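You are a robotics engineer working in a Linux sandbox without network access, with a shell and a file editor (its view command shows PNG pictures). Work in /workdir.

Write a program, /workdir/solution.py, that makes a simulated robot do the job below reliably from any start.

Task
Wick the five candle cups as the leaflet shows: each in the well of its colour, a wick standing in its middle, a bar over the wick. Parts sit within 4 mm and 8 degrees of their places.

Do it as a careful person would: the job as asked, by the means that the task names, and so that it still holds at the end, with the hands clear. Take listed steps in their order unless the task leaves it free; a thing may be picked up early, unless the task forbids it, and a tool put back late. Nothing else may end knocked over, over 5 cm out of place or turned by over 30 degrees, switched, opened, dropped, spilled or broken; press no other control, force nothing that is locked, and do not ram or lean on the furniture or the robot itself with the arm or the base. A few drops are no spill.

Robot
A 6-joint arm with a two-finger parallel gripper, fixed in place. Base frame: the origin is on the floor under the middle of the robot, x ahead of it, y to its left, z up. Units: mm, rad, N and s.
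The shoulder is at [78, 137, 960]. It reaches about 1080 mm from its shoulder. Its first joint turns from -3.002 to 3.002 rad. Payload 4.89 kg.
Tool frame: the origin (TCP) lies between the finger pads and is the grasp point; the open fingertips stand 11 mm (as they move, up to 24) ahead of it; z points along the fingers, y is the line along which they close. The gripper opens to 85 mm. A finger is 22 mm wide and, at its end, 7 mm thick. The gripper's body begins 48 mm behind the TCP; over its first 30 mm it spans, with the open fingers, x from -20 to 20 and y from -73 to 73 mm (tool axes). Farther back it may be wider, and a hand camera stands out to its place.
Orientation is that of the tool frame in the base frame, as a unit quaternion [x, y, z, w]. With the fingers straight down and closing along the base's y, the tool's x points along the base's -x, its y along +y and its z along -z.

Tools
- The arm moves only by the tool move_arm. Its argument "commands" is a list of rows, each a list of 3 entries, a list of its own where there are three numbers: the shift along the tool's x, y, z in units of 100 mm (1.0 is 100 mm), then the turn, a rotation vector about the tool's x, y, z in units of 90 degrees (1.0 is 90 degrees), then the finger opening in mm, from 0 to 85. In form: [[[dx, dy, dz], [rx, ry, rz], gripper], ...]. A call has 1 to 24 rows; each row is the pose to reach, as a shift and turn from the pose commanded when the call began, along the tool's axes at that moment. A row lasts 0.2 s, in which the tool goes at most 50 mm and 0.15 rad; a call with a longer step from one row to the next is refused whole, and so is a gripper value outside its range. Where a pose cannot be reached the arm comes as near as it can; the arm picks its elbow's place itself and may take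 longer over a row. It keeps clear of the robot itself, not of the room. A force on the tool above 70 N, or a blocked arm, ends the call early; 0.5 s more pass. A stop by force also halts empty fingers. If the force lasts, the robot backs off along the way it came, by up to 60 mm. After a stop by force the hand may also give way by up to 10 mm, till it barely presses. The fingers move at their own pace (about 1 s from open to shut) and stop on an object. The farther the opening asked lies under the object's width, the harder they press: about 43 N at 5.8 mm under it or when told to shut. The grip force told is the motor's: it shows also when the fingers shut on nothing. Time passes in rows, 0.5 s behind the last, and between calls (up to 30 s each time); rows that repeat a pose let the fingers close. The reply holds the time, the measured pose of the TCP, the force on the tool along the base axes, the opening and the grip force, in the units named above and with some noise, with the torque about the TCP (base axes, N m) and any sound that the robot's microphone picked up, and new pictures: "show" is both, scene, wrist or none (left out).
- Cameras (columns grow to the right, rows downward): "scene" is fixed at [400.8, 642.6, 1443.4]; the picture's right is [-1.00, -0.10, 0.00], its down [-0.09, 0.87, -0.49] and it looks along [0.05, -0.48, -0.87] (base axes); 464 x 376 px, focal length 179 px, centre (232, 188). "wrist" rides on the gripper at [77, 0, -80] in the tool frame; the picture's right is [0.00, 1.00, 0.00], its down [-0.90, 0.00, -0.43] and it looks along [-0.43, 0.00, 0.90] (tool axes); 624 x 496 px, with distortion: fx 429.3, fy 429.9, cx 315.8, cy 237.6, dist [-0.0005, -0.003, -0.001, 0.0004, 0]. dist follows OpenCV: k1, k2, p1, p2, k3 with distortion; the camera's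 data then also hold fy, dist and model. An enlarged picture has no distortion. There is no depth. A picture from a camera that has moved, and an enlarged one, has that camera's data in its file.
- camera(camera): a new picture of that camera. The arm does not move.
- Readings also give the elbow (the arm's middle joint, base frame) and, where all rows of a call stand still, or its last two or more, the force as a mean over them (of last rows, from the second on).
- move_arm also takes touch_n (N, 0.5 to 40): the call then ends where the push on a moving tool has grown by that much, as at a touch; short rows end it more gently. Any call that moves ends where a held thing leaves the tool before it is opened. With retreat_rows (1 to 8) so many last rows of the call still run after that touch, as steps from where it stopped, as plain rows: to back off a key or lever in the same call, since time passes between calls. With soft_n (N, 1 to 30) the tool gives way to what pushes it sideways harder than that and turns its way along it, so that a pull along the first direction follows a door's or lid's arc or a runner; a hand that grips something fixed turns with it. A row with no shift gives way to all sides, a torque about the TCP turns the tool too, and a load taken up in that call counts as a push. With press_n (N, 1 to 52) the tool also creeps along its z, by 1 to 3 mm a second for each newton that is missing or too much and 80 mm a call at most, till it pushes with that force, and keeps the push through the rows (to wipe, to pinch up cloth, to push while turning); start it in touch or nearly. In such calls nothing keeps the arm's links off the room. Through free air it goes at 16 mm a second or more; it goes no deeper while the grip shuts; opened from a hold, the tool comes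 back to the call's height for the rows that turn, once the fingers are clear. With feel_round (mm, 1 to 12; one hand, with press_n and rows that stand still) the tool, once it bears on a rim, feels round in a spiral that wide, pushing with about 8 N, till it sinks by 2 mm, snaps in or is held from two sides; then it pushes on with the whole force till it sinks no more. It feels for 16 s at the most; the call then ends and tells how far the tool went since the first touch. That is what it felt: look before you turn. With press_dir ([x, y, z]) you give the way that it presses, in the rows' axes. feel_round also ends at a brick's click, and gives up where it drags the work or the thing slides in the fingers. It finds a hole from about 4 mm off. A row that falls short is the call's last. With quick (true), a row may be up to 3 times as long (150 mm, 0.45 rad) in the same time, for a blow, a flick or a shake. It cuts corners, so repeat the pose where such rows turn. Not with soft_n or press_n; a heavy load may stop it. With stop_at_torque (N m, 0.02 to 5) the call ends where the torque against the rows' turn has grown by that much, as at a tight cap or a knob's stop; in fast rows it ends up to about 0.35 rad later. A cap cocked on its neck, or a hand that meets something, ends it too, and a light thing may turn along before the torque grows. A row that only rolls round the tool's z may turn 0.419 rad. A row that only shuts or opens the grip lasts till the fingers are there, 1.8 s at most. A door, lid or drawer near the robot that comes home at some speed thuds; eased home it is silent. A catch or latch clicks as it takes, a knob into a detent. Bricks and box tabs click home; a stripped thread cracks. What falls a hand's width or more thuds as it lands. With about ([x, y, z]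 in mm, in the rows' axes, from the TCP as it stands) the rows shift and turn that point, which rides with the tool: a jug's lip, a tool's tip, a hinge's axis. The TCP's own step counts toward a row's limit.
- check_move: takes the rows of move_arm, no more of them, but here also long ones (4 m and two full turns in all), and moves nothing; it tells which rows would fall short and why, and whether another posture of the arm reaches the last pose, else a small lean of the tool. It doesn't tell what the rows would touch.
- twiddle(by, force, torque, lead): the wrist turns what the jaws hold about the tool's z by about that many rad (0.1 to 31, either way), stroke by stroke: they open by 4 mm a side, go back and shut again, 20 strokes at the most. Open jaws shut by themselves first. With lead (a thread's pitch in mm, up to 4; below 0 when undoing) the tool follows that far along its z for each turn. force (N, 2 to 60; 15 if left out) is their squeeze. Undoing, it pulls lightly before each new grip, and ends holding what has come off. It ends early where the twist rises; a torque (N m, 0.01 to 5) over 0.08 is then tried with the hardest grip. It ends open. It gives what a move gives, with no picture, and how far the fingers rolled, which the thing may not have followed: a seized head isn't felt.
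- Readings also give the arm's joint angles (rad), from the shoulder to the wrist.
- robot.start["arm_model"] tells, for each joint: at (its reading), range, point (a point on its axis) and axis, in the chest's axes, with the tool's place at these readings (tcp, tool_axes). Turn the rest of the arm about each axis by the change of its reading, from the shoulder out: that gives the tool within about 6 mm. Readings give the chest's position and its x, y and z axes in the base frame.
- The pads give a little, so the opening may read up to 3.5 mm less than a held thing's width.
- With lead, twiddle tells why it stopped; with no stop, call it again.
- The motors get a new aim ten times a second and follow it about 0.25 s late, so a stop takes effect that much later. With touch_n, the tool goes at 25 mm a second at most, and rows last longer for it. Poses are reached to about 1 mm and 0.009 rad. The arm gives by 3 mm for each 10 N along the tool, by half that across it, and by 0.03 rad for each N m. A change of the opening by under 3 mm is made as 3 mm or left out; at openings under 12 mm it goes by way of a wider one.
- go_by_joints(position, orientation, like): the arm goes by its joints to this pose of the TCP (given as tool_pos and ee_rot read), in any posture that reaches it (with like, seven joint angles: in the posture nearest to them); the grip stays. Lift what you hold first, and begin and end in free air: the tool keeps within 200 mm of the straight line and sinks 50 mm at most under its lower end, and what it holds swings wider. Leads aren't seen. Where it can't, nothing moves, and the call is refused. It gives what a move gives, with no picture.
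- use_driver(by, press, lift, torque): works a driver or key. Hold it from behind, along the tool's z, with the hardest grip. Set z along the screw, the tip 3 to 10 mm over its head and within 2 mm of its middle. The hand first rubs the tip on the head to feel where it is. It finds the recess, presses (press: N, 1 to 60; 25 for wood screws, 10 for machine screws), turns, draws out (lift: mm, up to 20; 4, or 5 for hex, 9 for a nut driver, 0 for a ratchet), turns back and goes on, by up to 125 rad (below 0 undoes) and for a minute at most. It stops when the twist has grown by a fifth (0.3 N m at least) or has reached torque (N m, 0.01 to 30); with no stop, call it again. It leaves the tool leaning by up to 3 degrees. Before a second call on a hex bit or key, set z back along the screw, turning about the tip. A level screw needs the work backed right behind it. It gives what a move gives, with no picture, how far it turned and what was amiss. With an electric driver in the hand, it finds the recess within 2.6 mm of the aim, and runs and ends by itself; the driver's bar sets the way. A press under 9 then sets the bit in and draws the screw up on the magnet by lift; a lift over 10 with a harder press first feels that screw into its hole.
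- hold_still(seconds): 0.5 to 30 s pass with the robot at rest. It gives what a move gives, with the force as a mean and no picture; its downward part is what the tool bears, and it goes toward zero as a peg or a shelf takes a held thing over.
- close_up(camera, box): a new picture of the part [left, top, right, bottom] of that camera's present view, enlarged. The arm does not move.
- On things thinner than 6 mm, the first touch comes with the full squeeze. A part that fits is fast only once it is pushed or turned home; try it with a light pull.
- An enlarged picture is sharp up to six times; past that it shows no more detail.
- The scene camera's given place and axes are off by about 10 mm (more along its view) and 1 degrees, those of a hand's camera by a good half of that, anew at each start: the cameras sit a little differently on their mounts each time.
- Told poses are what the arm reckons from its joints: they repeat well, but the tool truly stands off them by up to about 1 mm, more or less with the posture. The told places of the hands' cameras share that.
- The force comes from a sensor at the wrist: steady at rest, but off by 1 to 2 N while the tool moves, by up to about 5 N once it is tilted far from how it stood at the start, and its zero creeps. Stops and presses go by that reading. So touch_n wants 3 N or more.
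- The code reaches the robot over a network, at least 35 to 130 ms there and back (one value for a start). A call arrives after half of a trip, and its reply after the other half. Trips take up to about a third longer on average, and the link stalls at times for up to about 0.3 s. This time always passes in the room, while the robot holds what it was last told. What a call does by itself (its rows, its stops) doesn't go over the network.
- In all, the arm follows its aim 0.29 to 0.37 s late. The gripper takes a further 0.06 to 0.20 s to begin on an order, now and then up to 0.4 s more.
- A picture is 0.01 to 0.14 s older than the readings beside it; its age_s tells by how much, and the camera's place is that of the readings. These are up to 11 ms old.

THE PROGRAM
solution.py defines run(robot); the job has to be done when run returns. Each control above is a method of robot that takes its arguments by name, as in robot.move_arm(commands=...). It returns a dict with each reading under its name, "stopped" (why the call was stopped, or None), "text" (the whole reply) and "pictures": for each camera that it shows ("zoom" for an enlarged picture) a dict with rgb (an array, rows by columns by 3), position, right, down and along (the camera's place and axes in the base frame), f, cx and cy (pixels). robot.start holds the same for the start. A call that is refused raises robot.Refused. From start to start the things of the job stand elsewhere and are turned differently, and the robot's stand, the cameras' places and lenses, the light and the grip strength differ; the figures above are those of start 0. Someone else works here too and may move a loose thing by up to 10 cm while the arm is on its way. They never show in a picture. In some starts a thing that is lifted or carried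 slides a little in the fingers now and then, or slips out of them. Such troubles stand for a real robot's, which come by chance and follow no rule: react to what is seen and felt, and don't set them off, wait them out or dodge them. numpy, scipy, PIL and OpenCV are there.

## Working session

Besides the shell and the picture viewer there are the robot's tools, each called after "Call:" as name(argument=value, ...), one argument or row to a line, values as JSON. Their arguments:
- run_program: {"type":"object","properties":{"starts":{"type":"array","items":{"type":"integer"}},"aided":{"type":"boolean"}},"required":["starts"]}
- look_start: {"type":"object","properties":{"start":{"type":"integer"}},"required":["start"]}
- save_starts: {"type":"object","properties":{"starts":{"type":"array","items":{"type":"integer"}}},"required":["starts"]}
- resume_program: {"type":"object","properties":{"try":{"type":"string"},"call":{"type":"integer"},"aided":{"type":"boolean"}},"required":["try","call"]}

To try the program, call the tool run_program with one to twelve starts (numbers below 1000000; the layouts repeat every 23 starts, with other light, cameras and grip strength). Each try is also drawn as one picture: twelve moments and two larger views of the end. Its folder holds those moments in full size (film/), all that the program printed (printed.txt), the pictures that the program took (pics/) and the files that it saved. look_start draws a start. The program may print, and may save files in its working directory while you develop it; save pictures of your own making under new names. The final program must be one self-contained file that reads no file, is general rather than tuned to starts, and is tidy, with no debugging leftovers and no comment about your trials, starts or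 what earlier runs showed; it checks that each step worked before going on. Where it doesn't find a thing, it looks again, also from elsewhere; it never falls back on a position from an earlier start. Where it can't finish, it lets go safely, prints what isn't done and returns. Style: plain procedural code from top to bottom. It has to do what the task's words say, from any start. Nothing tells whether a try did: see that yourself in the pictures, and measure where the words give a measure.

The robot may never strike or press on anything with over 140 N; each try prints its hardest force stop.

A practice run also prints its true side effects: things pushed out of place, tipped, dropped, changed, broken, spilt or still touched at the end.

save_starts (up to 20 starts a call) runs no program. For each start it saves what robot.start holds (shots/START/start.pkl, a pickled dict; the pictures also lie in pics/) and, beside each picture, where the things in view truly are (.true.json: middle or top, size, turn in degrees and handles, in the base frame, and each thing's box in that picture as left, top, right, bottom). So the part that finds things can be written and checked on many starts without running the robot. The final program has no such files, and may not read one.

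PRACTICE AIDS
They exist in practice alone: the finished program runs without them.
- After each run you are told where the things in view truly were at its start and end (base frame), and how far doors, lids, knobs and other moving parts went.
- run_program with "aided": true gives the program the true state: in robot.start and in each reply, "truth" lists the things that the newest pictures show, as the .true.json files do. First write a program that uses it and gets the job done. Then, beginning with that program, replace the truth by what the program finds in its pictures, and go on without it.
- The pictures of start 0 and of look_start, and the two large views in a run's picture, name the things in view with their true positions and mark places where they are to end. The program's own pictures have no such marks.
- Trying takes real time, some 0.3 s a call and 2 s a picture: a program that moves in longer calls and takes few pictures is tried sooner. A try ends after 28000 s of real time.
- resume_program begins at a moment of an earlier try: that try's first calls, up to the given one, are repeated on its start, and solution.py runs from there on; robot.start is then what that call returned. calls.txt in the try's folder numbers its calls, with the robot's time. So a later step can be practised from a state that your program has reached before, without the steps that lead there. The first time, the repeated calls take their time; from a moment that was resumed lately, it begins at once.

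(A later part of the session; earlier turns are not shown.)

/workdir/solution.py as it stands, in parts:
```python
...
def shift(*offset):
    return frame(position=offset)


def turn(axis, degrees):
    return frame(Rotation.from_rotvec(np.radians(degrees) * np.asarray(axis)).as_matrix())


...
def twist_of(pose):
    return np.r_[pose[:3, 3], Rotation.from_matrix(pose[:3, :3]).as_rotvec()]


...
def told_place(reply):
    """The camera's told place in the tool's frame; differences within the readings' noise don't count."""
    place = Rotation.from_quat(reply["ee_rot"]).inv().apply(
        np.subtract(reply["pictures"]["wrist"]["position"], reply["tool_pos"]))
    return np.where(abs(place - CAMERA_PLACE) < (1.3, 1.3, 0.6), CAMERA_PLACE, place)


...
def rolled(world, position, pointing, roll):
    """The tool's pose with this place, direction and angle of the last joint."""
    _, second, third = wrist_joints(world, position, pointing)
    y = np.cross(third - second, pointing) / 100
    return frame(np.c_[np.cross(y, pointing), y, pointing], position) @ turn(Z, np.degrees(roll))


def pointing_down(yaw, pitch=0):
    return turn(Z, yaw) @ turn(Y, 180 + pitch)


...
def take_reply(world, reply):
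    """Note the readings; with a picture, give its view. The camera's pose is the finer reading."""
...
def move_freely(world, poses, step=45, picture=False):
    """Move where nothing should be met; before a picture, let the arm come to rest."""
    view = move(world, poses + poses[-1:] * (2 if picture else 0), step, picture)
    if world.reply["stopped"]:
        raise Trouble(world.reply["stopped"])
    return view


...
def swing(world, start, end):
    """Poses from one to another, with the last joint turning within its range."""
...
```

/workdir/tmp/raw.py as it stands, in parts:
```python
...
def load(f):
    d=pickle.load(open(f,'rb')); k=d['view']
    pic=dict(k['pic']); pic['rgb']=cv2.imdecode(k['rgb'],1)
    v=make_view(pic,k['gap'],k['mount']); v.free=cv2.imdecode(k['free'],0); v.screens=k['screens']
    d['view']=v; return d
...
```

Call:
run_program(
  starts=[36,38,39,63,42,45,8,27,52,60],
  aided=false,
)

```text
start 36: the program ran to its end; ended at 453 s after 166 calls; force stops 0; side effects: none; picture: runs/013_start36/film.png
truly, at the start (base frame, mm): pouring jig middle [264.0, 763.0, 762.0], turned 1.0 degrees; candle cup middle [-75.0, 654.0, 776.0], turned -22.0 degrees; tabbed wick middle [464.0, 461.0, 780.0], turned 127.0 degrees; centring bar middle [517.0, 656.0, 763.0], turned 1.0 degrees; candle cup middle [259.0, 580.0, 776.0], turned 52.0 degrees; centring bar middle [617.0, 658.0, 763.0], turned 1.0 degrees; candle cup middle [7.0, 647.0, 776.0], turned -102.0 degrees; tabbed wick middle [570.0, 544.0, 789.0], turned 1.0 degrees; centring bar middle [516.0, 706.0, 763.0], turned 1.0 degrees; candle cup middle [-72.0, 562.0, 776.0], turned -168.0 degrees; centring bar middle [661.0, 733.0, 755.0], turned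 -64.0 degrees; candle cup middle [70.0, 554.0, 776.0], turned 1.0 degrees; centring bar middle [597.0, 812.0, 753.0], turned -47.0 degrees
truly, at the end (base frame, mm): pouring jig middle [264.0, 763.0, 762.0], turned 1.0 degrees; candle cup middle [120.0, 767.0, 790.0], turned -40.0 degrees; centring bar middle [193.0, 770.0, 820.0], turned 92.0 degrees; candle cup middle [193.0, 770.0, 790.0], turned 93.0 degrees; tabbed wick middle [264.0, 772.0, 809.0], turned 21.0 degrees; centring bar middle [265.0, 771.0, 820.0], turned 91.0 degrees; candle cup middle [265.0, 771.0, 790.0], turned -80.0 degrees; tabbed wick middle [336.0, 774.0, 809.0], turned 21.0 degrees; centring bar middle [119.0, 768.0, 820.0], turned 91.0 degrees; candle cup middle [336.0, 773.0, 790.0], turned 124.0 degrees; tabbed wick middle [120.0, 768.0, 809.0], turned 31.0 degrees; centring bar middle [407.0, 774.0, 820.0], turned -88.0 degrees; candle cup middle [407.0, 775.0, 790.0], turned -48.0 degrees; tabbed wick middle [193.0, 771.0, 809.0], turned 0.0 degrees; centring bar middle [337.0, 773.0, 820.0], turned -89.0 degrees; candle board middle [267.0, 664.0, 750.0], turned 1.0 degrees
Looking again: stopped in row 4: the held thing left the tool; the commanded pose is now the measured one
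end t=453 undone []

start 38: the program ran to its end; ended at 416 s after 159 calls; force stops 0; side effects: none; picture: runs/013_start38/film.png
truly, at the start (base frame, mm): pouring jig middle [255.0, 684.0, 762.0], turned 0.0 degrees; candle cup middle [-124.0, 571.0, 776.0], turned 68.0 degrees; tabbed wick middle [469.0, 382.0, 780.0], turned -104.0 degrees; centring bar middle [480.0, 561.0, 762.0], turned -148.0 degrees; candle cup middle [139.0, 559.0, 776.0], turned -137.0 degrees; tabbed wick middle [495.0, 457.0, 789.0], turned 0.0 degrees; centring bar middle [605.0, 570.0, 763.0], turned 0.0 degrees; candle cup middle [60.0, 570.0, 776.0], turned 0.0 degrees; tabbed wick middle [555.0, 457.0, 789.0], turned 0.0 degrees; centring bar middle [576.0, 717.0, 755.0], turned 23.0 degrees; candle cup middle [-95.0, 441.0, 776.0], turned -95.0 degrees; tabbed wick middle [465.0, 512.0, 789.0], turned 0.0 degrees; centring bar middle [605.0, 620.0, 763.0], turned 0.0 degrees; candle cup middle [-32.0, 553.0, 776.0], turned -94.0 degrees; tabbed wick middle [525.0, 512.0, 789.0], turned 0.0 degrees; centring bar middle [571.0, 667.0, 761.0], turned 164.0 degrees
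truly, at the end (base frame, mm): pouring jig middle [255.0, 684.0, 762.0], turned 0.0 degrees; candle cup middle [111.0, 692.0, 790.0], turned 39.0 degrees; centring bar middle [111.0, 692.0, 820.0], turned -90.0 degrees; candle cup middle [183.0, 692.0, 790.0], turned -117.0 degrees; tabbed wick middle [256.0, 693.0, 809.0], turned 30.0 degrees; centring bar middle [327.0, 692.0, 820.0], turned 90.0 degrees; candle cup middle [256.0, 692.0, 790.0], turned 20.0 degrees; tabbed wick middle [327.0, 693.0, 809.0], turned 30.0 degrees; centring bar middle [398.0, 691.0, 820.0], turned 90.0 degrees; candle cup middle [327.0, 693.0, 790.0], turned -165.0 degrees; tabbed wick middle [111.0, 693.0, 809.0], turned 30.0 degrees; centring bar middle [256.0, 692.0, 820.0], turned 90.0 degrees; candle cup middle [399.0, 691.0, 790.0], turned -150.0 degrees; tabbed wick middle [183.0, 692.0, 809.0], turned 28.0 degrees; centring bar middle [183.0, 691.0, 820.0], turned 90.0 degrees; candle leaflet middle [247.0, 851.0, 873.0], turned 0.0 degrees
end t=416 undone []

start 39: the program ran to its end; ended at 468 s after 178 calls; force stops 0; side effects: none; picture: runs/013_start39/film.png
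truly, at the start (base frame, mm): pouring jig middle [256.0, 671.0, 762.0], turned -1.0 degrees; candle cup middle [-41.0, 601.0, 776.0], turned -139.0 degrees; centring bar middle [477.0, 567.0, 761.0], turned -148.0 degrees; candle cup middle [81.0, 559.0, 776.0], turned 52.0 degrees; centring bar middle [604.0, 554.0, 763.0], turned -1.0 degrees; candle cup middle [-117.0, 455.0, 776.0], turned 117.0 degrees; tabbed wick middle [580.0, 440.0, 789.0], turned -18.0 degrees; centring bar middle [506.0, 691.0, 755.0], turned -169.0 degrees; candle cup middle [175.0, 517.0, 776.0], turned 33.0 degrees; centring bar middle [593.0, 664.0, 763.0], turned 121.0 degrees; candle cup middle [306.0, 468.0, 776.0], turned -43.0 degrees; tabbed wick middle [524.0, 496.0, 789.0], turned -1.0 degrees; centring bar middle [505.0, 655.0, 763.0], turned -1.0 degrees; blue t-shirt middle [-322.0, 360.0, 777.0], its own corners (two of the hem, then the upper outer ends) [[-280.0, 342.0, 748.0], [-346.0, 347.0, 747.0], [-413.0, 343.0, 747.0], [-267.0, 404.0, 747.0]], the middle of its top edge [-361.0, 371.0, 782.0], 20% lying open; ironing tray middle [-330.0, 350.0, 765.0], turned 0.0 degrees; candle board middle [255.0, 572.0, 750.0], turned -1.0 degrees
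truly, at the end (base frame, mm): pouring jig middle [256.0, 671.0, 762.0], turned -1.0 degrees; candle cup middle [113.0, 680.0, 790.0], turned -159.0 degrees; centring bar middle [113.0, 679.0, 820.0], turned -91.0 degrees; candle cup middle [183.0, 680.0, 790.0], turned 82.0 degrees; tabbed wick middle [256.0, 680.0, 809.0], turned 30.0 degrees; centring bar middle [256.0, 679.0, 820.0], turned 89.0 degrees; candle cup middle [256.0, 679.0, 790.0], turned 126.0 degrees; tabbed wick middle [327.0, 679.0, 809.0], turned 11.0 degrees; centring bar middle [185.0, 680.0, 820.0], turned -91.0 degrees; candle cup middle [327.0, 678.0, 790.0], turned -8.0 degrees; tabbed wick middle [113.0, 680.0, 809.0], turned 29.0 degrees; centring bar middle [399.0, 676.0, 820.0], turned 90.0 degrees; candle cup middle [399.0, 677.0, 790.0], turned -74.0 degrees; tabbed wick middle [183.0, 681.0, 809.0], turned 39.0 degrees; centring bar middle [327.0, 678.0, 820.0], turned 90.0 degrees; candle board middle [255.0, 572.0, 750.0], turned -1.0 degrees
end t=468 undone []

start 63: the program ran to its end; ended at 599 s after 211 calls; force stops 0; side effects: none; picture: runs/013_start63/film.png
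truly, at the start (base frame, mm): pouring jig middle [354.0, 675.0, 762.0], turned 0.0 degrees; candle cup middle [165.0, 459.0, 776.0], turned -79.0 degrees; tabbed wick middle [416.0, 429.0, 789.0], turned -94.0 degrees; centring bar middle [534.0, 575.0, 755.0], turned 124.0 degrees; candle cup middle [377.0, 506.0, 776.0], turned 101.0 degrees; tabbed wick middle [593.0, 447.0, 789.0], turned 0.0 degrees; centring bar middle [683.0, 542.0, 762.0], turned -10.0 degrees; candle cup middle [40.0, 524.0, 776.0], turned 82.0 degrees; tabbed wick middle [653.0, 446.0, 789.0], turned 0.0 degrees; centring bar middle [626.0, 606.0, 763.0], turned -4.0 degrees; candle cup middle [24.0, 437.0, 776.0], turned -33.0 degrees; tabbed wick middle [564.0, 502.0, 789.0], turned 0.0 degrees; centring bar middle [704.0, 609.0, 763.0], turned 0.0 degrees; candle cup middle [-3.0, 600.0, 776.0], turned 21.0 degrees; tabbed wick middle [624.0, 501.0, 789.0], turned 0.0 degrees; centring bar middle [653.0, 704.0, 755.0], turned 13.0 degrees
truly, at the end (base frame, mm): pouring jig middle [354.0, 675.0, 762.0], turned 0.0 degrees; candle cup middle [210.0, 683.0, 790.0], turned -68.0 degrees; tabbed wick middle [209.0, 683.0, 809.0], turned -63.0 degrees; centring bar middle [210.0, 682.0, 820.0], turned 90.0 degrees; candle cup middle [283.0, 683.0, 790.0], turned 160.0 degrees; tabbed wick middle [425.0, 683.0, 809.0], turned 19.0 degrees; centring bar middle [354.0, 681.0, 820.0], turned 90.0 degrees; candle cup middle [354.0, 682.0, 790.0], turned 22.0 degrees; centring bar middle [498.0, 682.0, 820.0], turned 89.0 degrees; candle cup middle [426.0, 682.0, 790.0], turned -93.0 degrees; tabbed wick middle [282.0, 684.0, 809.0], turned 30.0 degrees; centring bar middle [283.0,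 683.0, 820.0], turned 89.0 degrees; candle cup middle [498.0, 682.0, 790.0], turned -39.0 degrees; tabbed wick middle [354.0, 682.0, 809.0], turned 29.0 degrees; centring bar middle [426.0, 682.0, 820.0], turned 90.0 degrees; candle board middle [354.0, 576.0, 750.0], turned 0.0 degrees
Looking again: a bar isn't where it was
Looking again: no way to hold a bar
Looking again: the place for the bar isn't as it was
Looking again: the place for the bar isn't as it was
Looking again: no way to hold a bar
end t=599 undone []

start 42: the program crashed; ended at 900 s after 296 calls; force stops 0; side effects: none; picture: runs/013_start42/film.png
truly, at the start (base frame, mm): pouring jig middle [105.0, 684.0, 762.0], turned 0.0 degrees; candle cup middle [-204.0, 600.0, 776.0], turned 97.0 degrees; tabbed wick middle [272.0, 384.0, 746.0], turned 178.0 degrees; centring bar middle [355.0, 570.0, 763.0], turned 0.0 degrees; candle cup middle [145.0, 473.0, 776.0], turned 16.0 degrees; tabbed wick middle [343.0, 466.0, 789.0], turned 173.0 degrees; centring bar middle [455.0, 570.0, 763.0], turned 0.0 degrees; candle cup middle [-283.0, 514.0, 776.0], turned -131.0 degrees; tabbed wick middle [405.0, 457.0, 789.0], turned 0.0 degrees; centring bar middle [355.0, 620.0, 763.0], turned 0.0 degrees; candle cup middle [-18.0, 567.0, 776.0], turned -88.0 degrees; tabbed wick middle [315.0, 512.0, 789.0], turned 0.0 degrees; centring bar middle [483.0, 701.0, 761.0], turned -143.0 degrees; candle cup middle [54.0, 421.0, 773.0], turned 38.0 degrees; tabbed wick middle [375.0, 512.0, 789.0], turned 0.0 degrees; centring bar middle [397.0, 680.0, 755.0], turned -80.0 degrees
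truly, at the end (base frame, mm): pouring jig middle [105.0, 684.0, 762.0], turned 0.0 degrees; candle cup middle [-38.0, 691.0, 790.0], turned 87.0 degrees; tabbed wick middle [272.0, 384.0, 746.0], turned 178.0 degrees; centring bar middle [355.0, 570.0, 763.0], turned 0.0 degrees; candle cup middle [33.0, 692.0, 790.0], turned 56.0 degrees; tabbed wick middle [105.0, 692.0, 809.0], turned -157.0 degrees; centring bar middle [455.0, 570.0, 763.0], turned 0.0 degrees; candle cup middle [105.0, 692.0, 790.0], turned -141.0 degrees; tabbed wick middle [177.0, 693.0, 809.0], turned 30.0 degrees; centring bar middle [355.0, 620.0, 763.0], turned 0.0 degrees; candle cup middle [177.0, 692.0, 790.0], turned -67.0 degrees; tabbed wick middle [-38.0, 691.0, 809.0], turned 40.0 degrees; centring bar middle [483.0, 701.0, 761.0], turned -144.0 degrees; candle cup middle [249.0, 692.0, 790.0], turned -11.0 degrees; tabbed wick middle [33.0, 692.0, 809.0], turned 40.0 degrees; centring bar middle [397.0, 680.0, 755.0], turned -80.0 degrees
Looking again: the fingers met something on their way to a wick
Looking again: the fingers met something on their way to a wick
Looking again: the fingers met something on their way to a wick
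Looking again: the fingers met something on their way to a wick
Looking again: the fingers met something on their way to a wick
Looking again: the fingers met something on their way to a wick
Looking again: the fingers met something on their way to a wick
Traceback (most recent call last):
  File "solution.py", line 1648, in run
    do_job(world)
    ~~~~~~^^^^^^^
  File "solution.py", line 1623, in do_job
    do_step(world, due[0])
    ~~~~~~~^^^^^^^^^^^^^^^
  File "solution.py", line 1611, in do_step
    inspect(world, well)
    ~~~~~~~^^^^^^^^^^^^^
  File "solution.py", line 1304, in inspect
    take_stock(world, look(world, places, away=230, height=55), well)
                      ~~~~^^^^^^^^^^^^^^^^^^^^^^^^^^^^^^^^^^^^
  File "solution.py", line 1214, in look
    views.append(travel(world, aloft(world, tool), picture=True))
                 ~~~~~~^^^^^^^^^^^^^^^^^^^^^^^^^^^^^^^^^^^^^^^^^
  File "solution.py", line 1020, in travel
    return move_freely(world, rise + path + sink, picture=picture)
  File "solution.py", line 960, in move_freely
    view = move(world, poses + poses[-1:] * (2 if picture else 0), step, picture)
  File "solution.py", line 952, in move
    view = take_reply(world, world.robot.move_arm(commands=commands, **options, **show))
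                             ~~~~~~~~~~~~~~~~~~~~^^^^^^^^^^^^^^^^^^^^^^^^^^^^^^^^^^^^^^
  File "solution.py", line 1674, in g
    if world.reply['t'] > CAP: log('CAP'); raise SystemError('cap')
                                           ^^^^^^^^^^^^^^^^^^^^^^^^
SystemError: cap

start 45: the program ran to its end; ended at 650 s after 214 calls; force stops 0; side effects: none; picture: runs/013_start45/film.png
truly, at the start (base frame, mm): pouring jig middle [391.0, 730.0, 762.0], turned 0.0 degrees; candle cup middle [6.0, 581.0, 776.0], turned -60.0 degrees; tabbed wick middle [528.0, 516.0, 789.0], turned -129.0 degrees; centring bar middle [640.0, 614.0, 763.0], turned 0.0 degrees; candle cup middle [367.0, 571.0, 776.0], turned 139.0 degrees; tabbed wick middle [629.0, 501.0, 789.0], turned 0.0 degrees; centring bar middle [740.0, 613.0, 763.0], turned 0.0 degrees; candle cup middle [186.0, 635.0, 776.0], turned -38.0 degrees; tabbed wick middle [689.0, 501.0, 789.0], turned 0.0 degrees; centring bar middle [640.0, 664.0, 763.0], turned 0.0 degrees; candle cup middle [281.0, 544.0, 776.0], turned -123.0 degrees; tabbed wick middle [599.0, 556.0, 789.0], turned 0.0 degrees; centring bar middle [740.0, 663.0, 763.0], turned 0.0 degrees; candle cup middle [26.0, 676.0, 776.0], turned -86.0 degrees; tabbed wick middle [659.0, 556.0, 789.0], turned 0.0 degrees; centring bar middle [679.0, 745.0, 757.0], turned -10.0 degrees
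truly, at the end (base frame, mm): pouring jig middle [391.0, 730.0, 762.0], turned 0.0 degrees; candle cup middle [247.0, 739.0, 790.0], turned -111.0 degrees; tabbed wick middle [247.0, 740.0, 809.0], turned -110.0 degrees; centring bar middle [318.0, 739.0, 820.0], turned 90.0 degrees; candle cup middle [319.0, 739.0, 790.0], turned -172.0 degrees; tabbed wick middle [462.0, 738.0, 809.0], turned 19.0 degrees; centring bar middle [463.0, 737.0, 820.0], turned -90.0 degrees; candle cup middle [391.0, 738.0, 790.0], turned -88.0 degrees; centring bar middle [247.0, 739.0, 820.0], turned 90.0 degrees; candle cup middle [462.0, 738.0, 790.0], turned -154.0 degrees; tabbed wick middle [319.0, 739.0, 809.0], turned 30.0 degrees; centring bar middle [392.0, 738.0, 820.0], turned 91.0 degrees; candle cup middle [535.0, 737.0, 790.0], turned -147.0 degrees; tabbed wick middle [391.0, 739.0, 809.0], turned 5.0 degrees; centring bar middle [534.0, 736.0, 820.0], turned -91.0 degrees; candle leaflet middle [405.0, 895.0, 873.0], turned 0.0 degrees
Looking again: stopped in row 5: the held thing left the tool; the commanded pose is now the measured one
Looking again: stopped in row 4: the held thing left the tool; the commanded pose is now the measured one
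Looking again: the place for the bar isn't as it was
Looking again: the place for the bar isn't as it was
end t=650 undone []

start 8: the program ran to its end; ended at 500 s after 175 calls; force stops 0; side effects: none; picture: runs/013_start8/film.png
truly, at the start (base frame, mm): pouring jig middle [305.0, 684.0, 762.0], turned 0.0 degrees; candle cup middle [-60.0, 554.0, 776.0], turned -97.0 degrees; centring bar middle [555.0, 570.0, 763.0], turned 0.0 degrees; candle cup middle [133.0, 558.0, 776.0], turned -132.0 degrees; tabbed wick middle [532.0, 472.0, 789.0], turned 80.0 degrees; centring bar middle [655.0, 570.0, 763.0], turned 0.0 degrees; candle cup middle [273.0, 521.0, 776.0], turned 146.0 degrees; tabbed wick middle [632.0, 450.0, 789.0], turned 134.0 degrees; centring bar middle [555.0, 620.0, 763.0], turned 0.0 degrees; candle cup middle [15.0, 485.0, 776.0], turned 0.0 degrees; centring bar middle [655.0, 620.0, 763.0], turned 0.0 degrees; candle cup middle [43.0, 566.0, 776.0], turned 126.0 degrees; centring bar middle [644.0, 739.0, 751.0], turned 157.0 degrees
truly, at the end (base frame, mm): pouring jig middle [305.0, 684.0, 762.0], turned 0.0 degrees; candle cup middle [161.0, 692.0, 790.0], turned -118.0 degrees; tabbed wick middle [376.0, 692.0, 809.0], turned 159.0 degrees; centring bar middle [161.0, 692.0, 820.0], turned 90.0 degrees; candle cup middle [233.0, 691.0, 790.0], turned -102.0 degrees; tabbed wick middle [305.0, 693.0, 809.0], turned 110.0 degrees; centring bar middle [304.0, 692.0, 820.0], turned 90.0 degrees; candle cup middle [305.0, 692.0, 790.0], turned 116.0 degrees; tabbed wick middle [449.0, 693.0, 809.0], turned 153.0 degrees; centring bar middle [448.0, 692.0, 820.0], turned 90.0 degrees; candle cup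 middle [376.0, 692.0, 790.0], turned -60.0 degrees; tabbed wick middle [161.0, 693.0, 809.0], turned 30.0 degrees; centring bar middle [233.0, 692.0, 820.0], turned 90.0 degrees; candle cup middle [449.0, 692.0, 790.0], turned 65.0 degrees; tabbed wick middle [233.0, 692.0, 809.0], turned 139.0 degrees; centring bar middle [377.0, 692.0, 820.0], turned 90.0 degrees
end t=500 undone []

start 27: the program ran to its end; ended at 416 s after 157 calls; force stops 0; side effects: none; picture: runs/013_start27/film.png
truly, at the start (base frame, mm): pouring jig middle [186.0, 674.0, 762.0], turned 0.0 degrees; candle cup middle [-80.0, 467.0, 776.0], turned 3.0 degrees; tabbed wick middle [345.0, 433.0, 789.0], turned -43.0 degrees; centring bar middle [436.0, 560.0, 763.0], turned 0.0 degrees; candle cup middle [-192.0, 429.0, 776.0], turned 125.0 degrees; tabbed wick middle [426.0, 447.0, 789.0], turned 0.0 degrees; centring bar middle [536.0, 560.0, 763.0], turned 0.0 degrees; candle cup middle [218.0, 445.0, 776.0], turned 172.0 degrees; tabbed wick middle [486.0, 447.0, 789.0], turned 0.0 degrees; centring bar middle [436.0, 610.0, 763.0], turned 0.0 degrees; candle cup middle [-180.0, 606.0, 776.0], turned -104.0 degrees; tabbed wick middle [396.0, 502.0, 789.0], turned 0.0 degrees; centring bar middle [573.0, 673.0, 755.0], turned 100.0 degrees; candle cup middle [-9.0, 563.0, 776.0], turned 129.0 degrees; tabbed wick middle [456.0, 502.0, 789.0], turned 0.0 degrees; centring bar middle [498.0, 713.0, 755.0], turned -147.0 degrees
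truly, at the end (base frame, mm): pouring jig middle [186.0, 674.0, 762.0], turned 0.0 degrees; candle cup middle [43.0, 683.0, 790.0], turned -6.0 degrees; tabbed wick middle [115.0, 683.0, 809.0], turned -11.0 degrees; centring bar middle [114.0, 682.0, 820.0], turned 90.0 degrees; candle cup middle [114.0, 682.0, 790.0], turned 125.0 degrees; tabbed wick middle [258.0, 682.0, 809.0], turned 20.0 degrees; centring bar middle [187.0, 682.0, 820.0], turned 90.0 degrees; candle cup middle [186.0, 682.0, 790.0], turned -138.0 degrees; centring bar middle [42.0, 682.0, 820.0], turned 90.0 degrees; candle cup middle [258.0, 682.0, 790.0], turned -104.0 degrees; tabbed wick middle [42.0, 683.0, 809.0], turned 40.0 degrees; centring bar middle [329.0, 682.0, 820.0], turned 90.0 degrees; candle cup middle [329.0, 682.0, 790.0], turned 69.0 degrees; tabbed wick middle [186.0, 683.0, 809.0], turned 30.0 degrees; centring bar middle [257.0, 682.0, 820.0], turned -90.0 degrees; candle leaflet middle [205.0, 845.0, 873.0], turned 0.0 degrees
end t=416 undone []

start 52: the program ran to its end; ended at 463 s after 174 calls; force stops 0; side effects: none; picture: runs/013_start52/film.png
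truly, at the start (base frame, mm): pouring jig middle [205.0, 684.0, 762.0], turned 0.0 degrees; candle cup middle [-107.0, 520.0, 776.0], turned 86.0 degrees; tabbed wick middle [335.0, 337.0, 780.0], turned -160.0 degrees; centring bar middle [455.0, 570.0, 763.0], turned 0.0 degrees; candle cup middle [109.0, 418.0, 773.0], turned 152.0 degrees; tabbed wick middle [445.0, 457.0, 789.0], turned 0.0 degrees; centring bar middle [555.0, 570.0, 763.0], turned 0.0 degrees; candle cup middle [245.0, 469.0, 776.0], turned 173.0 degrees; tabbed wick middle [505.0, 457.0, 789.0], turned 0.0 degrees; centring bar middle [455.0, 620.0, 763.0], turned 0.0 degrees; candle cup middle [-177.0, 522.0, 776.0], turned 1.0 degrees; tabbed wick middle [415.0, 512.0, 789.0], turned 0.0 degrees; centring bar middle [616.0, 663.0, 755.0], turned -59.0 degrees; candle cup middle [126.0, 550.0, 776.0], turned 120.0 degrees; tabbed wick middle [475.0, 512.0, 789.0], turned 0.0 degrees; centring bar middle [495.0, 689.0, 757.0], turned -53.0 degrees
truly, at the end (base frame, mm): pouring jig middle [205.0, 684.0, 762.0], turned 0.0 degrees; candle cup middle [62.0, 691.0, 790.0], turned 66.0 degrees; centring bar middle [133.0, 691.0, 820.0], turned 90.0 degrees; candle cup middle [133.0, 691.0, 790.0], turned 173.0 degrees; tabbed wick middle [205.0, 693.0, 809.0], turned 30.0 degrees; centring bar middle [205.0, 692.0, 820.0], turned 90.0 degrees; candle cup middle [205.0, 692.0, 790.0], turned -137.0 degrees; tabbed wick middle [277.0, 692.0, 809.0], turned 30.0 degrees; centring bar middle [62.0, 691.0, 820.0], turned 90.0 degrees; candle cup middle [277.0, 691.0, 790.0], turned 1.0 degrees; tabbed wick middle [61.0, 692.0, 809.0], turned 40.0 degrees; centring bar middle [278.0, 691.0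, 820.0], turned -90.0 degrees; candle cup middle [349.0, 691.0, 790.0], turned 70.0 degrees; tabbed wick middle [133.0, 692.0, 809.0], turned 29.0 degrees; centring bar middle [348.0, 692.0, 820.0], turned 90.0 degrees; candle leaflet middle [205.0, 845.0, 873.0], turned 0.0 degrees
Looking again: a cup isn't where it was
end t=463 undone []

start 60: the program ran to its end; ended at 456 s after 170 calls; force stops 0; side effects: none; picture: runs/013_start60/film.png
truly, at the start (base frame, mm): pouring jig middle [105.0, 684.0, 762.0], turned 0.0 degrees; candle cup middle [-262.0, 466.0, 776.0], turned 76.0 degrees; tabbed wick middle [182.0, 398.0, 780.0], turned -126.0 degrees; centring bar middle [285.0, 563.0, 755.0], turned 44.0 degrees; candle cup middle [-20.0, 466.0, 776.0], turned 157.0 degrees; tabbed wick middle [345.0, 457.0, 789.0], turned 0.0 degrees; centring bar middle [482.0, 593.0, 762.0], turned 3.0 degrees; candle cup middle [85.0, 537.0, 776.0], turned -177.0 degrees; tabbed wick middle [405.0, 457.0, 789.0], turned 0.0 degrees; centring bar middle [355.0, 620.0, 763.0], turned 0.0 degrees; candle cup middle [-176.0, 416.0, 772.0], turned 8.0 degrees; tabbed wick middle [315.0, 512.0, 789.0], turned 0.0 degrees; centring bar middle [460.0, 732.0, 752.0], turned -129.0 degrees; candle cup middle [107.0, 468.0, 776.0], turned -178.0 degrees; tabbed wick middle [375.0, 512.0, 789.0], turned 0.0 degrees; centring bar middle [341.0, 700.0, 757.0], turned -162.0 degrees
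truly, at the end (base frame, mm): pouring jig middle [105.0, 684.0, 762.0], turned 0.0 degrees; candle cup middle [-39.0, 691.0, 790.0], turned 56.0 degrees; centring bar middle [33.0, 692.0, 820.0], turned 90.0 degrees; candle cup middle [33.0, 692.0, 790.0], turned 177.0 degrees; tabbed wick middle [104.0, 692.0, 809.0], turned 29.0 degrees; centring bar middle [105.0, 692.0, 820.0], turned 90.0 degrees; candle cup middle [105.0, 692.0, 790.0], turned -147.0 degrees; tabbed wick middle [178.0, 693.0, 809.0], turned 30.0 degrees; centring bar middle [-39.0, 692.0, 820.0], turned 90.0 degrees; candle cup middle [178.0, 692.0, 790.0], turned 7.0 degrees; tabbed wick middle [-39.0, 692.0, 809.0], turned 41.0 degrees; centring bar middle [177.0, 692.0, 820.0], turned -90.0 degrees; candle cup middle [249.0, 692.0, 790.0], turned -148.0 degrees; tabbed wick middle [32.0, 692.0, 809.0], turned 40.0 degrees; centring bar middle [251.0, 691.0, 820.0], turned -88.0 degrees; candle leaflet middle [108.0, 849.0, 873.0], turned 1.0 degrees
end t=456 undone []
```

```bash
cd /workdir && grep -v ' stock \|parts:\|in cup' runs/013_start42/log.txt | cut -c1-175 | sed -n '50,110p'; grep END runs/013_*/log.txt
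```

```text
  69   200s pick wick [374.6 511.2 788.5] tilt 0 -> well 1 1 cost 0 grip 3/21 lean 0
  70   204s     pick wick mark 0.84 d [-0.2  1.1  0. ] rot [0.  0.  0.1] 
  72   208s   grip missed 0.2 gap 3.2 force 26 None
  73   212s     hold wick mark 0.82 d [-0.1  0.2  0.1] rot [0.  0.2 0. ] 
  73   212s     target cup mark 0.59 d [-0.4  0.1  0. ] rot [ 0. -0.  0.] 
  75   216s   put missed 1.0 off [ 0.4 -0.1] force [-0.6, 0.3, 1.3] stopped in row 4: the force on the tool 
  76   218s   slid off [ 0.3 -1.   0.1] force [-0.3, -0.7, 0.9] None
  78   221s     left wick mark 0.89 d [0.1 0.6 0. ] rot [-0. -0.  0.] 
  78   221s pick wick [342.6 465.2 788.5] tilt 0 -> well 2 2 cost 0 grip 3/21 lean 0
  79   225s     pick wick mark 0.84 d [-0.  1.  0.] rot [0. 0. 0.] 
  81   228s   grip missed 0.8 gap 3.2 force 26 None
  82   232s     hold wick mark 0.86 d [-0.   0.4  0. ] rot [ 0.  -0.4 -0. ] 
  82   232s     target cup mark 0.71 d [ 0.2 -0.5  0. ] rot [ 0. -0.  0.] 
  84   236s   put missed 1.3 off [0.2 0.7] force [-0.3, -0.2, 1.2] stopped in row 4: the force on the tool 
  85   238s   slid off [ 0.  -0.9 -0.2] force [0.0, -1.2, 0.5] None
  87   242s     left wick mark 0.87 d [-0.3  0.4 -0. ] rot [-0. -0.  0.] 
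  87   242s pick wick [404.5 456.1 788.5] tilt 0 -> well 3 3 cost 0 grip 3/21 lean 0
  88   245s     pick wick mark 0.85 d [0.  0.9 0. ] rot [0. 0. 0.] 
  90   248s   grip missed 0.7 gap 3.2 force 26 None
  91   252s     hold wick mark 0.83 d [-0.  -0.1  0. ] rot [-0.  -0.1 -0. ] 
  91   252s     target cup mark 0.64 d [ 0.2 -0.3  0. ] rot [ 0. -0. -0.] 
  93   257s   put missed 1.3 off [-0.1  0.2] force [-0.4, 0.1, 1.0] stopped in row 4: the force on the tool 
  94   258s   slid off [-0.5 -1.   0. ] force [0.1, -0.8, 0.6] None
  96   262s     left wick mark 0.89 d [-0.1  1.2 -0. ] rot [-0. -0.  0.] 
  96   262s pick wick [271.1 394.6 747.2] tilt 96 -> well 4 None cost 58 grip 3/21 lean 51
  98   273s     pick wick mark 0.58 d [-0.1 -4.  -0. ] rot [-0.2  2.   0. ] 
  98   273s pick wick [271.1 390.5 747.2] tilt 98 -> well 4 None cost 60 grip 3/21 lean 53
  99   275s     pick wick mark 0.71 d [ 0.  2. -0.] rot [0.4 2.4 0. ] 
 100   276s TROUBLE [271.5 372.9 878.1] the fingers met something on their way to a wick
 105   289s pick wick [271.2 393.6 747.8] tilt 99 -> well 4 None cost 61 grip 3/21 lean 54
 107   299s     pick wick mark 0.69 d [-0.3 -1.2 -0. ] rot [0.6 1.2 0. ] 
 108   300s TROUBLE [270.9 375.4 883.2] the fingers met something on their way to a wick
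 113   313s pick wick [271.1 393.1 748.2] tilt 100 -> well 4 None cost 62 grip 3/21 lean 55
 115   323s     pick wick mark 0.66 d [-0.1 -1.  -0. ] rot [0.8 0.1 0. ] 
 116   324s TROUBLE [271.  374.9 883.4] the fingers met something on their way to a wick
 121   336s pick wick [271.1 388.1 747.1] tilt 95 -> well 4 None cost 57 grip 3/21 lean 50
 123   347s     pick wick mark 0.70 d [-0.3  4.2  0. ] rot [0.2 5.3 0. ] 
 123   347s pick wick [270.8 392.2 747.1] tilt 100 -> well 4 None cost 63 grip 3/21 lean 55
 124   350s     pick wick mark 0.71 d [ 0.   0.5 -0. ] rot [-0.1 -0.9  0. ] 
 125   350s TROUBLE [271.  372.2 884.4] the fingers met something on their way to a wick
 130   363s pick wick [271.1 393.2 748.2] tilt 100 -> well 4 None cost 62 grip 3/21 lean 55
 132   375s     pick wick mark 0.67 d [-0.2 -1.  -0. ] rot [ 0.5  0.1 -0. ] 
 133   376s TROUBLE [271.  374.2 885.4] the fingers met something on their way to a wick
 137   387s pick wick [271.1 393.3 748.2] tilt 100 -> well 4 None cost 63 grip 3/21 lean 55
 139   398s     pick wick mark 0.69 d [ 0.  -1.3 -0. ] rot [ 0.6 -0.   0. ] 
 140   399s TROUBLE [271.6 373.2 886.2] the fingers met something on their way to a wick
 144   410s pick wick [271.1 392.9 747.9] tilt 99 -> well 4 None cost 61 grip 3/21 lean 54
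 146   422s     pick wick mark 0.71 d [-0.  -0.7  0. ] rot [0.6 1.1 0. ] 
 147   423s TROUBLE [271.4 374.  885.2] the fingers met something on their way to a wick
 169   478s INSPECT 0
 172   492s INSPECT 1
 175   504s INSPECT 2
 178   516s INSPECT 3
 181   528s INSPECT 4
 198   571s INSPECT 0
 201   583s INSPECT 1
 204   595s INSPECT 2
 207   608s INSPECT 3
 210   620s INSPECT 4
 230   677s INSPECT 0
 233   691s INSPECT 1
runs/013_start27/log.txt: 157   416s END undone [] cpu 42 MB 321
runs/013_start36/log.txt: 166   453s END undone [] cpu 54 MB 322
runs/013_start38/log.txt: 159   416s END undone [] cpu 44 MB 320
runs/013_start39/log.txt: 178   468s END undone [] cpu 47 MB 319
runs/013_start45/log.txt: 214   650s END undone [] cpu 119 MB 313
runs/013_start52/log.txt: 174   463s END undone [] cpu 51 MB 322
runs/013_start60/log.txt: 170   456s END undone [] cpu 49 MB 319
runs/013_start63/log.txt: 211   599s END undone [] cpu 85 MB 321
runs/013_start8/log.txt: 175   500s END undone [] cpu 73 MB 322
```

```bash
cd /workdir && grep -v ' stock \|in cup' runs/013_start63/log.txt | cut -c1-200 | sed -n '/pick bar/,$p'
```

```text
 109   295s pick bar [626.  606.1 761.8] tilt 13 -> well 0 0 cost 8 grip 16/34 lean 1
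 110   299s     pick bar mark 0.19 d [-2.2 -0.2 -0. ] rot [2.3 0.7 1.9] 
 110   299s TROUBLE [641.8 606.6 814.9] a bar isn't where it was
 114   307s parts: b(683,541,762 t14 0.80) b(652,703,755 t0 0.66) b(704,608,762 t1 0.70) b(535,574,755 t2 0.85) c0(211,681,789 t0 0.75) c1(283,682,789 t0 0.83) c2(355,680,789 t0 0.79) c3(427,681,789 t
 114   307s pick bar [535.1 574.5 755.3] tilt 2 -> well 0 0 cost 0 grip 16/34 lean 2
 115   318s     pick bar mark 0.74 d [ 0.1 -0.6 -0. ] rot [ 4.3  0.8 -0. ] 
 117   321s   grip missed -0.1 gap 15.9 force 37 None
 118   325s     hold bar mark 0.66 d [ 0.2  0.8 -0.9] rot [-2.2 -0.1 -0.1] 
 118   325s     target cup mark 0.69 d [ 0.3 -1.  -0. ] rot [0. 0. 0.] 
 118   325s     target wick mark 0.74 d [1.  1.6 0. ] rot [-0. -0. -0.] 
 120   329s   put missed 0.1 off [0.  0.5] force [-0.6, 0.4, 0.3] stopped in row 3: the force on the tool 
 122   333s     left bar mark 0.72 d [ 0.  -0.5 -0. ] rot [ 0. -0.  0.] 
 122   333s pick bar [643.1 583.5 764.8] tilt 87 -> well 1 None cost 20 grip 8/26 lean 3
 124   345s     pick bar mark 0.84 d [-0.3 -0.4  0. ] rot [ 1.4  0.  -0.3] 
 126   348s   grip missed -0.7 gap 8.0 force 37 None
 128   355s     hold bar mark 0.91 d [-0.2  1.7 -1.7] rot [0.1 0.1 0.7] 
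 134   369s parts: b(683,541,760 t15 0.64) b(652,703,755 t0 0.66) b(704,608,761 t0 0.75) c0(211,681,789 t0 0.75) c1(283,682,789 t0 0.83) c2(355,680,789 t0 0.79) c3(427,681,789 t0 0.79) c4(499,681,789 
 134   369s pick bar [704.5 608.9 761.7] tilt 0 -> well 1 1 cost 6 grip 16/34 lean 0
 135   374s     pick bar mark 0.68 d [ 0.6 -0.9  0. ] rot [-3.6  0.2  0.3] 
 137   377s   grip missed 0.2 gap 16.4 force 37 None
 138   383s     hold bar mark 0.67 d [-0.2  0.3 -0. ] rot [ 3.3 -0.4  0.2] 
 138   383s     target cup mark 0.70 d [0.6 0.1 0. ] rot [ 0.  0. -0.] 
 138   383s     target wick mark 0.74 d [ 0.1 -0.2  0. ] rot [-0. -0.  0.] 
 140   387s   put missed -0.6 off [ 0.1 -0.2] force [-0.4, 0.3, 0.4] stopped in row 3: the force on the tool 
 142   391s     left bar mark 0.71 d [ 0.8 -0.2 -0. ] rot [ 0.  -0.  -0.1] 
 142   391s pick bar [683.2 541.8 760.8] tilt 15 -> well 2 2 cost 9 grip 16/34 lean 15
 144   398s     pick bar mark 0.68 d [ 0.7 -1.   0. ] rot [ 2.9 -0.8 -0.3] 
 146   402s   grip missed 0.1 gap 15.9 force 24 None
 148   409s     hold bar mark 0.72 d [0.1 0.3 0.8] rot [-0.6  0.3 -0.2] 
 148   409s     target cup mark 0.65 d [ 0.4 -1.2 -0. ] rot [ 0.  0. -0.] 
 148   409s     target wick mark 0.71 d [-1.9 -2.8  0. ] rot [ 0.  0. -0.] 
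 150   413s   put missed 1.0 off [ 0.2 -0.3] force [-0.5, 0.4, 0.5] stopped in row 3: the force on the tool 
 152   417s     left bar mark 0.69 d [ 0.6 -1.4 -0. ] rot [ 0.  -0.   0.1] 
 153   419s     left bar mark 0.69 d [ 0.4 -1.3  0. ] rot [-0.  -0.   0.2] 
 153   419s pick bar [652.9 703.4 755. ] tilt 0 -> well 3 3 cost 5 grip 16/34 lean 15
 154   423s     pick bar mark 0.75 d [-0.  -0.2  0. ] rot [-1.7  0.6 -0.1] 
 156   427s   grip missed 0.1 gap 15.9 force 30 None
 157   430s     hold bar mark 0.69 d [-0.2  0.7 -0.9] rot [ 2.1 -0.1  0.3] 
 157   430s     target cup mark 0.67 d [-0.2  0.1  0. ] rot [ 0.  0. -0.] 
 157   430s     target wick mark 0.71 d [ 0.3  0.4 -0. ] rot [-0. -0.  0.] 
 159   435s   put missed 0.3 off [-0.2  0.3] force [-0.8, 0.1, 0.3] stopped in row 3: the force on the tool 
 161   438s     left bar mark 0.73 d [-0.3  0.5 -0. ] rot [ 0. -0. -0.] 
 161   438s TROUBLE [389.2 674.9 900.3] no way to hold a bar
 165   453s parts: c0(211,681,789 t0 0.75) c1(283,682,789 t0 0.83) c2(355,680,789 t0 0.79) c3(427,681,789 t0 0.79) c4(499,681,789 t0 0.77) w(210,682,808 t0 0.73) w(283,683,808 t0 0.75) w(357,684,808 t
 165   453s pick bar [443.7 490.1 756.6] tilt 89 -> well 4 4 cost 61 grip 66/84 lean 44
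 166   458s     pick bar mark 0.69 d [-0.1 -0.  -0.1] rot [ 0.8  0.1 -0.3] 
 168   462s   grip missed -0.2 gap 66.0 force 29 None
 169   468s     hold bar mark 0.86 d [ 0.1 -0.1 -0.3] rot [-0.3 -1.1  0.3] 
 169   468s     target cup mark 0.81 d [ 0.2 -0.2  0. ] rot [ 0. -0.  0.] 
 169   468s     target wick mark 0.00 d [-2.4 -3.   0. ] rot [-0. -0. -0.] 
 169   468s TROUBLE [485.2 650.1 884.9] the place for the bar isn't as it was
 174   480s parts: c0(211,681,789 t0 0.75) c1(283,682,789 t0 0.83) c2(355,680,789 t0 0.79) c3(427,681,789 t0 0.79) c4(499,681,789 t0 0.77) w(210,682,808 t0 0.73) w(283,683,808 t0 0.75) w(357,684,808 t
 174   480s   well 3 cup (array([-0.6, -0.1, -0. ]), 'tilt 0.1 mark 0.75')
 174   480s   well 3 wick None
 174   480s   well 3 bar (array([-1. ,  0.1, -0. ]), 'tilt 0.1 mark 0.78')
 174   480s INSPECT 4
 177   491s parts: c0(211,681,789 t0 0.75) c1(283,682,789 t0 0.83) c2(355,680,789 t0 0.79) c3(427,681,789 t0 0.79) c4(499,681,789 t0 0.77) w(210,682,808 t0 0.73) w(283,683,808 t0 0.75) w(357,684,808 t
 178   495s     hold bar mark 0.89 d [-0.  -0.   0.1] rot [-0.6  0.1  0. ] 
 178   495s     target cup mark 0.77 d [0.3 0.1 0. ] rot [ 0. -0.  0.] 
 178   495s     target wick mark 0.00 d [-2.  -2.7  0. ] rot [ 0.  -0.   0.2] 
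 178   495s TROUBLE [485.1 649.4 885. ] the place for the bar isn't as it was
 183   508s parts: c0(211,681,789 t0 0.75) c1(283,682,789 t0 0.83) c2(355,680,789 t0 0.79) c3(427,681,789 t0 0.79) c4(499,681,789 t0 0.77) w(210,682,808 t0 0.73) w(283,683,808 t0 0.75) w(357,684,808 t
 183   508s   well 3 cup (array([-0.5, -0.1, -0. ]), 'tilt 0.1 mark 0.75')
 183   508s   well 3 wick None
 183   508s   well 3 bar (array([-0.8,  0.1, -0. ]), 'tilt 0.0 mark 0.79')
 183   508s INSPECT 4
 186   518s parts: c0(211,681,789 t0 0.75) c1(283,682,789 t0 0.83) c2(355,680,789 t0 0.79) c3(427,681,789 t0 0.79) c4(499,681,789 t0 0.76) w(210,682,808 t0 0.73) w(283,683,808 t0 0.75) w(357,684,808 t
 187   521s     hold bar mark 0.99 d [ 0.   0.1 -0.7] rot [-1.6  0.9 -0.3] 
 193   536s parts: c0(211,681,789 t0 0.75) c1(283,682,789 t0 0.83) c2(355,680,789 t0 0.79) c3(427,681,789 t0 0.79) c4(499,681,789 t0 0.76) w(210,682,808 t0 0.73) w(283,683,808 t0 0.75) w(357,684,808 t
 193   536s TROUBLE [447.1 417.2 996. ] no way to hold a bar
 197   551s parts: c0(211,681,789 t0 0.75) c1(283,682,789 t0 0.83) c2(355,680,789 t0 0.79) c3(427,681,789 t0 0.79) c4(499,681,789 t0 0.76) w(210,682,808 t0 0.73) w(283,683,808 t0 0.75) w(357,684,808 t
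 197   551s pick bar [444.1 494.4 754.4] tilt 10 -> well 4 4 cost 2 grip 16/34 lean 10
 198   561s     pick bar mark 0.65 d [ 0.2 -0.2 -0.1] rot [-2.3  0.9  0.1] 
 200   564s   grip missed 0.1 gap 16.4 force 24 None
 202   571s     hold bar mark 0.70 d [ 0.3  0.2 -0.1] rot [-4.6 -0.2  0.8] 
 202   571s     target cup mark 0.70 d [-0.3 -0.1 -0. ] rot [0. 0. 0.] 
 202   571s     target wick mark 0.91 d [0.8 1.6 0. ] rot [-0.  -0.   0.2] 
 204   575s   put missed 0.6 off [ 0.4 -0.1] force [-0.5, 0.2, -0.6] stopped in row 3: the force on the tool 
 206   579s     left bar mark 0.58 d [ 0.6 -0.1  0. ] rot [-0. -0. -0.] 
 210   589s parts: c0(211,681,789 t0 0.75) c1(283,682,789 t0 0.83) c2(355,680,789 t0 0.79) c3(427,681,789 t0 0.79) c4(499,681,789 t0 0.76) w(210,682,808 t0 0.73) w(283,683,808 t0 0.75) w(357,684,808 t
 210   589s   well 0 cup (array([ 0. , -0.8, -0. ]), 'tilt 0.1 mark 0.80')
 210   589s   well 0 wick None
 210   589s   well 0 bar (array([-0.3, -0.4,  0. ]), 'tilt 0.0 mark 0.71')
 210   589s   well 1 cup (array([0.4, 0.1, 0. ]), 'tilt 0.1 mark 0.74')
 210   589s   well 1 wick None
 210   589s   well 1 bar (array([ 0.4, -0.1, -0. ]), 'tilt 0.0 mark 0.71')
 210   589s   well 2 cup (array([ 0.2, -1.1, -0. ]), 'tilt 0.1 mark 0.70')
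 210   589s   well 2 wick None
 210   589s   well 2 bar (array([ 0.1, -1.5, -0. ]), 'tilt 0.0 mark 0.70')
 210   589s   well 3 cup (array([-0.5,  0.2, -0. ]), 'tilt 0.2 mark 0.77')
 210   589s   well 3 wick None
 210   589s   well 3 bar (array([-0.7,  0.2, -0. ]), 'tilt 0.0 mark 0.65')
 210   589s   well 4 cup (array([-0.1,  0.1, -0. ]), 'tilt 0.1 mark 0.70')
 210   589s   well 4 wick None
 210   589s   well 4 bar (array([-0.1, -0.2, -0. ]), 'tilt 0.0 mark 0.63')
 211   599s END undone [] cpu 85 MB 321
```

```bash
cd /workdir && sed -n '96,102p' runs/013_start42/calls.txt | cut -c1-400; ls runs/013_start42 | head -80 | tr '\n' ' '; ls runs/013_start42/pics | tail -150 | head -40 | tr '\n' ' '
```

```text
96 261.9 s move_arm
97 268.0 s move_arm
98 272.9 s move_arm
99 275.3 s move_arm
100 276.2 s move_arm
101 277.1 s move_arm
102 282.5 s move_arm
calls.txt d0016_stock.jpg d0017_pick_cup.jpg d0017_pick_cup.pkl d0020_hold_cup.jpg d0020_hold_cup.pkl d0020_jig_jig.jpg d0020_jig_jig.pkl d0024_left_cup.jpg d0024_left_cup.pkl d0025_pick_cup.jpg d0025_pick_cup.pkl d0028_hold_cup.jpg d0028_hold_cup.pkl d0028_jig_jig.jpg d0028_jig_jig.pkl d0032_left_cup.jpg d0032_left_cup.pkl d0033_pick_cup.jpg d0033_pick_cup.pkl d0036_hold_cup.jpg d0036_hold_cup.pkl d0036_jig_jig.jpg d0036_jig_jig.pkl d0040_left_cup.jpg d0040_left_cup.pkl d0041_pick_cup.jpg d0041_pick_cup.pkl d0044_hold_cup.jpg d0044_hold_cup.pkl d0044_jig_jig.jpg d0044_jig_jig.pkl d0048_left_cup.jpg d0048_left_cup.pkl d0049_pick_cup.jpg d0049_pick_cup.pkl d0052_hold_cup.jpg d0052_hold_cup.pkl d0052_jig_jig.jpg d0052_jig_jig.pkl d0056_left_cup.jpg d0056_left_cup.pkl d0060_stock.jpg d0061_pick_wick.jpg d0061_pick_wick.pkl d0064_hold_wick.jpg d0064_hold_wick.pkl d0064_target_cup.jpg d0064_target_cup.pkl d0069_left_wick.jpg d0069_left_wick.pkl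 d0070_pick_wick.jpg d0070_pick_wick.pkl d0073_hold_wick.jpg d0073_hold_wick.pkl d0073_target_cup.jpg d0073_target_cup.pkl d0078_left_wick.jpg d0078_left_wick.pkl d0079_pick_wick.jpg d0079_pick_wick.pkl d0082_hold_wick.jpg d0082_hold_wick.pkl d0082_target_cup.jpg d0082_target_cup.pkl d0087_left_wick.jpg d0087_left_wick.pkl d0088_pick_wick.jpg d0088_pick_wick.pkl d0091_hold_wick.jpg d0091_hold_wick.pkl d0091_target_cup.jpg d0091_target_cup.pkl d0096_left_wick.jpg d0096_left_wick.pkl d0098_pick_wick.jpg d0098_pick_wick.pkl d0099_pick_wick.jpg d0099_pick_wick.pkl d0105_stock.jpg 264_wrist.json 264_wrist.png 265_wrist.json 265_wrist.png 267_wrist.json 267_wrist.png 268_wrist.json 268_wrist.png 269_wrist.json 269_wrist.png 270_wrist.json 270_wrist.png 271_wrist.json 271_wrist.png 272_wrist.json 272_wrist.png 273_wrist.json 273_wrist.png 274_wrist.json 274_wrist.png 275_wrist.json 275_wrist.png 276_wrist.json 276_wrist.png 277_wrist.json 277_wrist.png 279_wrist.json 279_wrist.png 280_wrist.json 280_wrist.png 281_wrist.json 281_wrist.png 282_wrist.json 282_wrist.png 283_wrist.json 283_wrist.png 284_wrist.json 284_wrist.png 285_wrist.json 285_wrist.png 
```

View /workdir/runs/013_start42/film.png

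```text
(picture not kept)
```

```bash
cd /workdir && cat tmp/dev.py | head -60; python - <<'E'
import pickle,numpy as np
exec(open('tmp/dev.py').read())
for n in ('0098','0099','0107'):
    d=pickle.load(open('runs/013_start42/d%s_pick_wick.pkl'%n,'rb'))
    print(d['view']['tool'].round(2)); print(d['pose'].round(2))
E
cat runs/013_start42/pics/098_wrist.json | head -c 600
```

```text
import sys,glob,pickle,time,json
import numpy as np, cv2
for f in sorted(glob.glob('/workdir/src/[a-z]_*.py')): exec(compile(open(f).read(),f,'exec'))
np.set_printoptions(precision=1,suppress=True,linewidth=170)
def toolof(o): return frame(Rotation.from_quat(o['ee_rot']).as_matrix(),o['tool_pos'])
def vof(o,mount=np.eye(4)): return make_view(o['pictures']['wrist'],o['finger_gap'],mount)
def overlay(v,items,sc=1,crop=None):
    im=np.uint8(np.clip(v.rgb,0,255))[:,:,::-1].copy(); im[v.free==0]=im[v.free==0]//4*3
    im=cv2.resize(im,None,fx=sc,fy=sc,interpolation=cv2.INTER_CUBIC)
    for kind,pose in items:
        for u in drawn(v,kind,pose)[1]:
            if abs(u).max()<2000: cv2.circle(im,tuple(np.int32(((u+.5)*sc-.5)*16)),int(16*(1 if sc>1 else .7)),(0,0,255),-1,cv2.LINE_AA,4)
    if crop:
        c=np.int32(project(v,crop[0][:3,3])*sc); im=cv2.getRectSubPix(im,(crop[1],crop[1]),(float(c[0]),float(c[1])))
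    return im
def sheet(ims,cols,out='/workdir/tmp/x1.png'):
    ims=list(ims)
    while len(ims)%cols: ims.append(np.zeros_like(ims[0]))
    cv2.imwrite(out,np.vstack([np.hstack(ims[k:k+cols]) for k in range(0,len(ims),cols)]))
[[ -0.    1.    0.  271. ]
 [  0.6  -0.    0.8 376.9]
 [  0.8   0.   -0.6 799.7]
 [  0.    0.    0.    1. ]]
[[  0.    1.   -0.  271.1]
 [  0.1  -0.   -1.  390.5]
 [ -1.    0.   -0.1 747.2]
 [  0.    0.    0.    1. ]]
[[  0.    1.    0.  271.4]
 [  0.6  -0.    0.8 372.9]
 [  0.8  -0.   -0.6 878.1]
 [  0.    0.    0.    1. ]]
[[  0.    1.   -0.  271.1]
 [  0.2  -0.   -1.  392.5]
 [ -1.    0.   -0.2 747.2]
 [  0.    0.    0.    1. ]]
[[ -0.    1.   -0.  270.9]
 [  0.6   0.    0.8 375.4]
 [  0.8   0.   -0.6 883.2]
 [  0.    0.    0.    1. ]]
[[  0.    1.   -0.  270.9]
 [  0.2  -0.   -1.  392.4]
 [ -1.    0.   -0.2 747.8]
 [  0.    0.    0.    1. ]]cat: runs/013_start42/pics/098_wrist.json: No such file or directory
```

View /workdir/runs/013_start42/d0099_pick_wick.jpg

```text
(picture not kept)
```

```bash
cd /workdir && cp -r src tmp/src_v3 && python - <<'E'
s=open('solution.py').read()
s+='''

def run(robot):
    start = robot.start
    world = Record(robot=robot, offset=np.zeros(3), mount=np.eye(4), opening=85, parts=[], held=None,
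                   camera_place=told_place(start),
                   shoulder=np.add(start["chest position"], start["arm_model"]["point"][0]))
    take_reply(world, start)
    tool = shift(*world.shoulder + (170, 400, 0)) @ pointing_down(90, 0)
    move_freely(world, swing(world, world.tool, tool))
    rng = np.random.default_rng(1); out = []
    while len(out) < 700:
        p = np.array([rng.uniform(-350, 550), rng.uniform(250, 560), rng.uniform(750, 900)])
        l = rng.uniform(0, 67); y = rng.uniform(0, 360)
        pointing = (turn(Z, y) @ turn(Y, 180 + l))[:3, 2]
        third = p - 242 * pointing
        if not 140 < norm((third - world.shoulder)[:2]) < 400: continue
        goal = rolled(world, p, pointing, rng.uniform(-2.9, 2.9))
        if abs(goal[2, 1]) > 0.65: continue
        path = swing(world, world.tool, goal)
        path = [path[int(k)] for k in np.linspace(0, len(path) - 1, min(len(path), 8))]
        changes = [twist_of(inv(world.tool) @ pose) for pose in path]
        commands = [[list(c[:3] / 100), list(c[3:] / (np.pi / 2)), 85] for c in changes]
        try: r = robot.check_move(commands=commands)
        except robot.Refused as e: r = {'text': 'refused ' + str(e)}
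        if len(out) < 3: print(r)
        out.append((goal, len(path), {k: v for k, v in r.items() if k != 'pictures'}))
    pickle.dump((world.shoulder, out), open('probe.pkl', 'wb'))
'''
open('solution.py','w').write(s)
E
```

```text
(no output)
```

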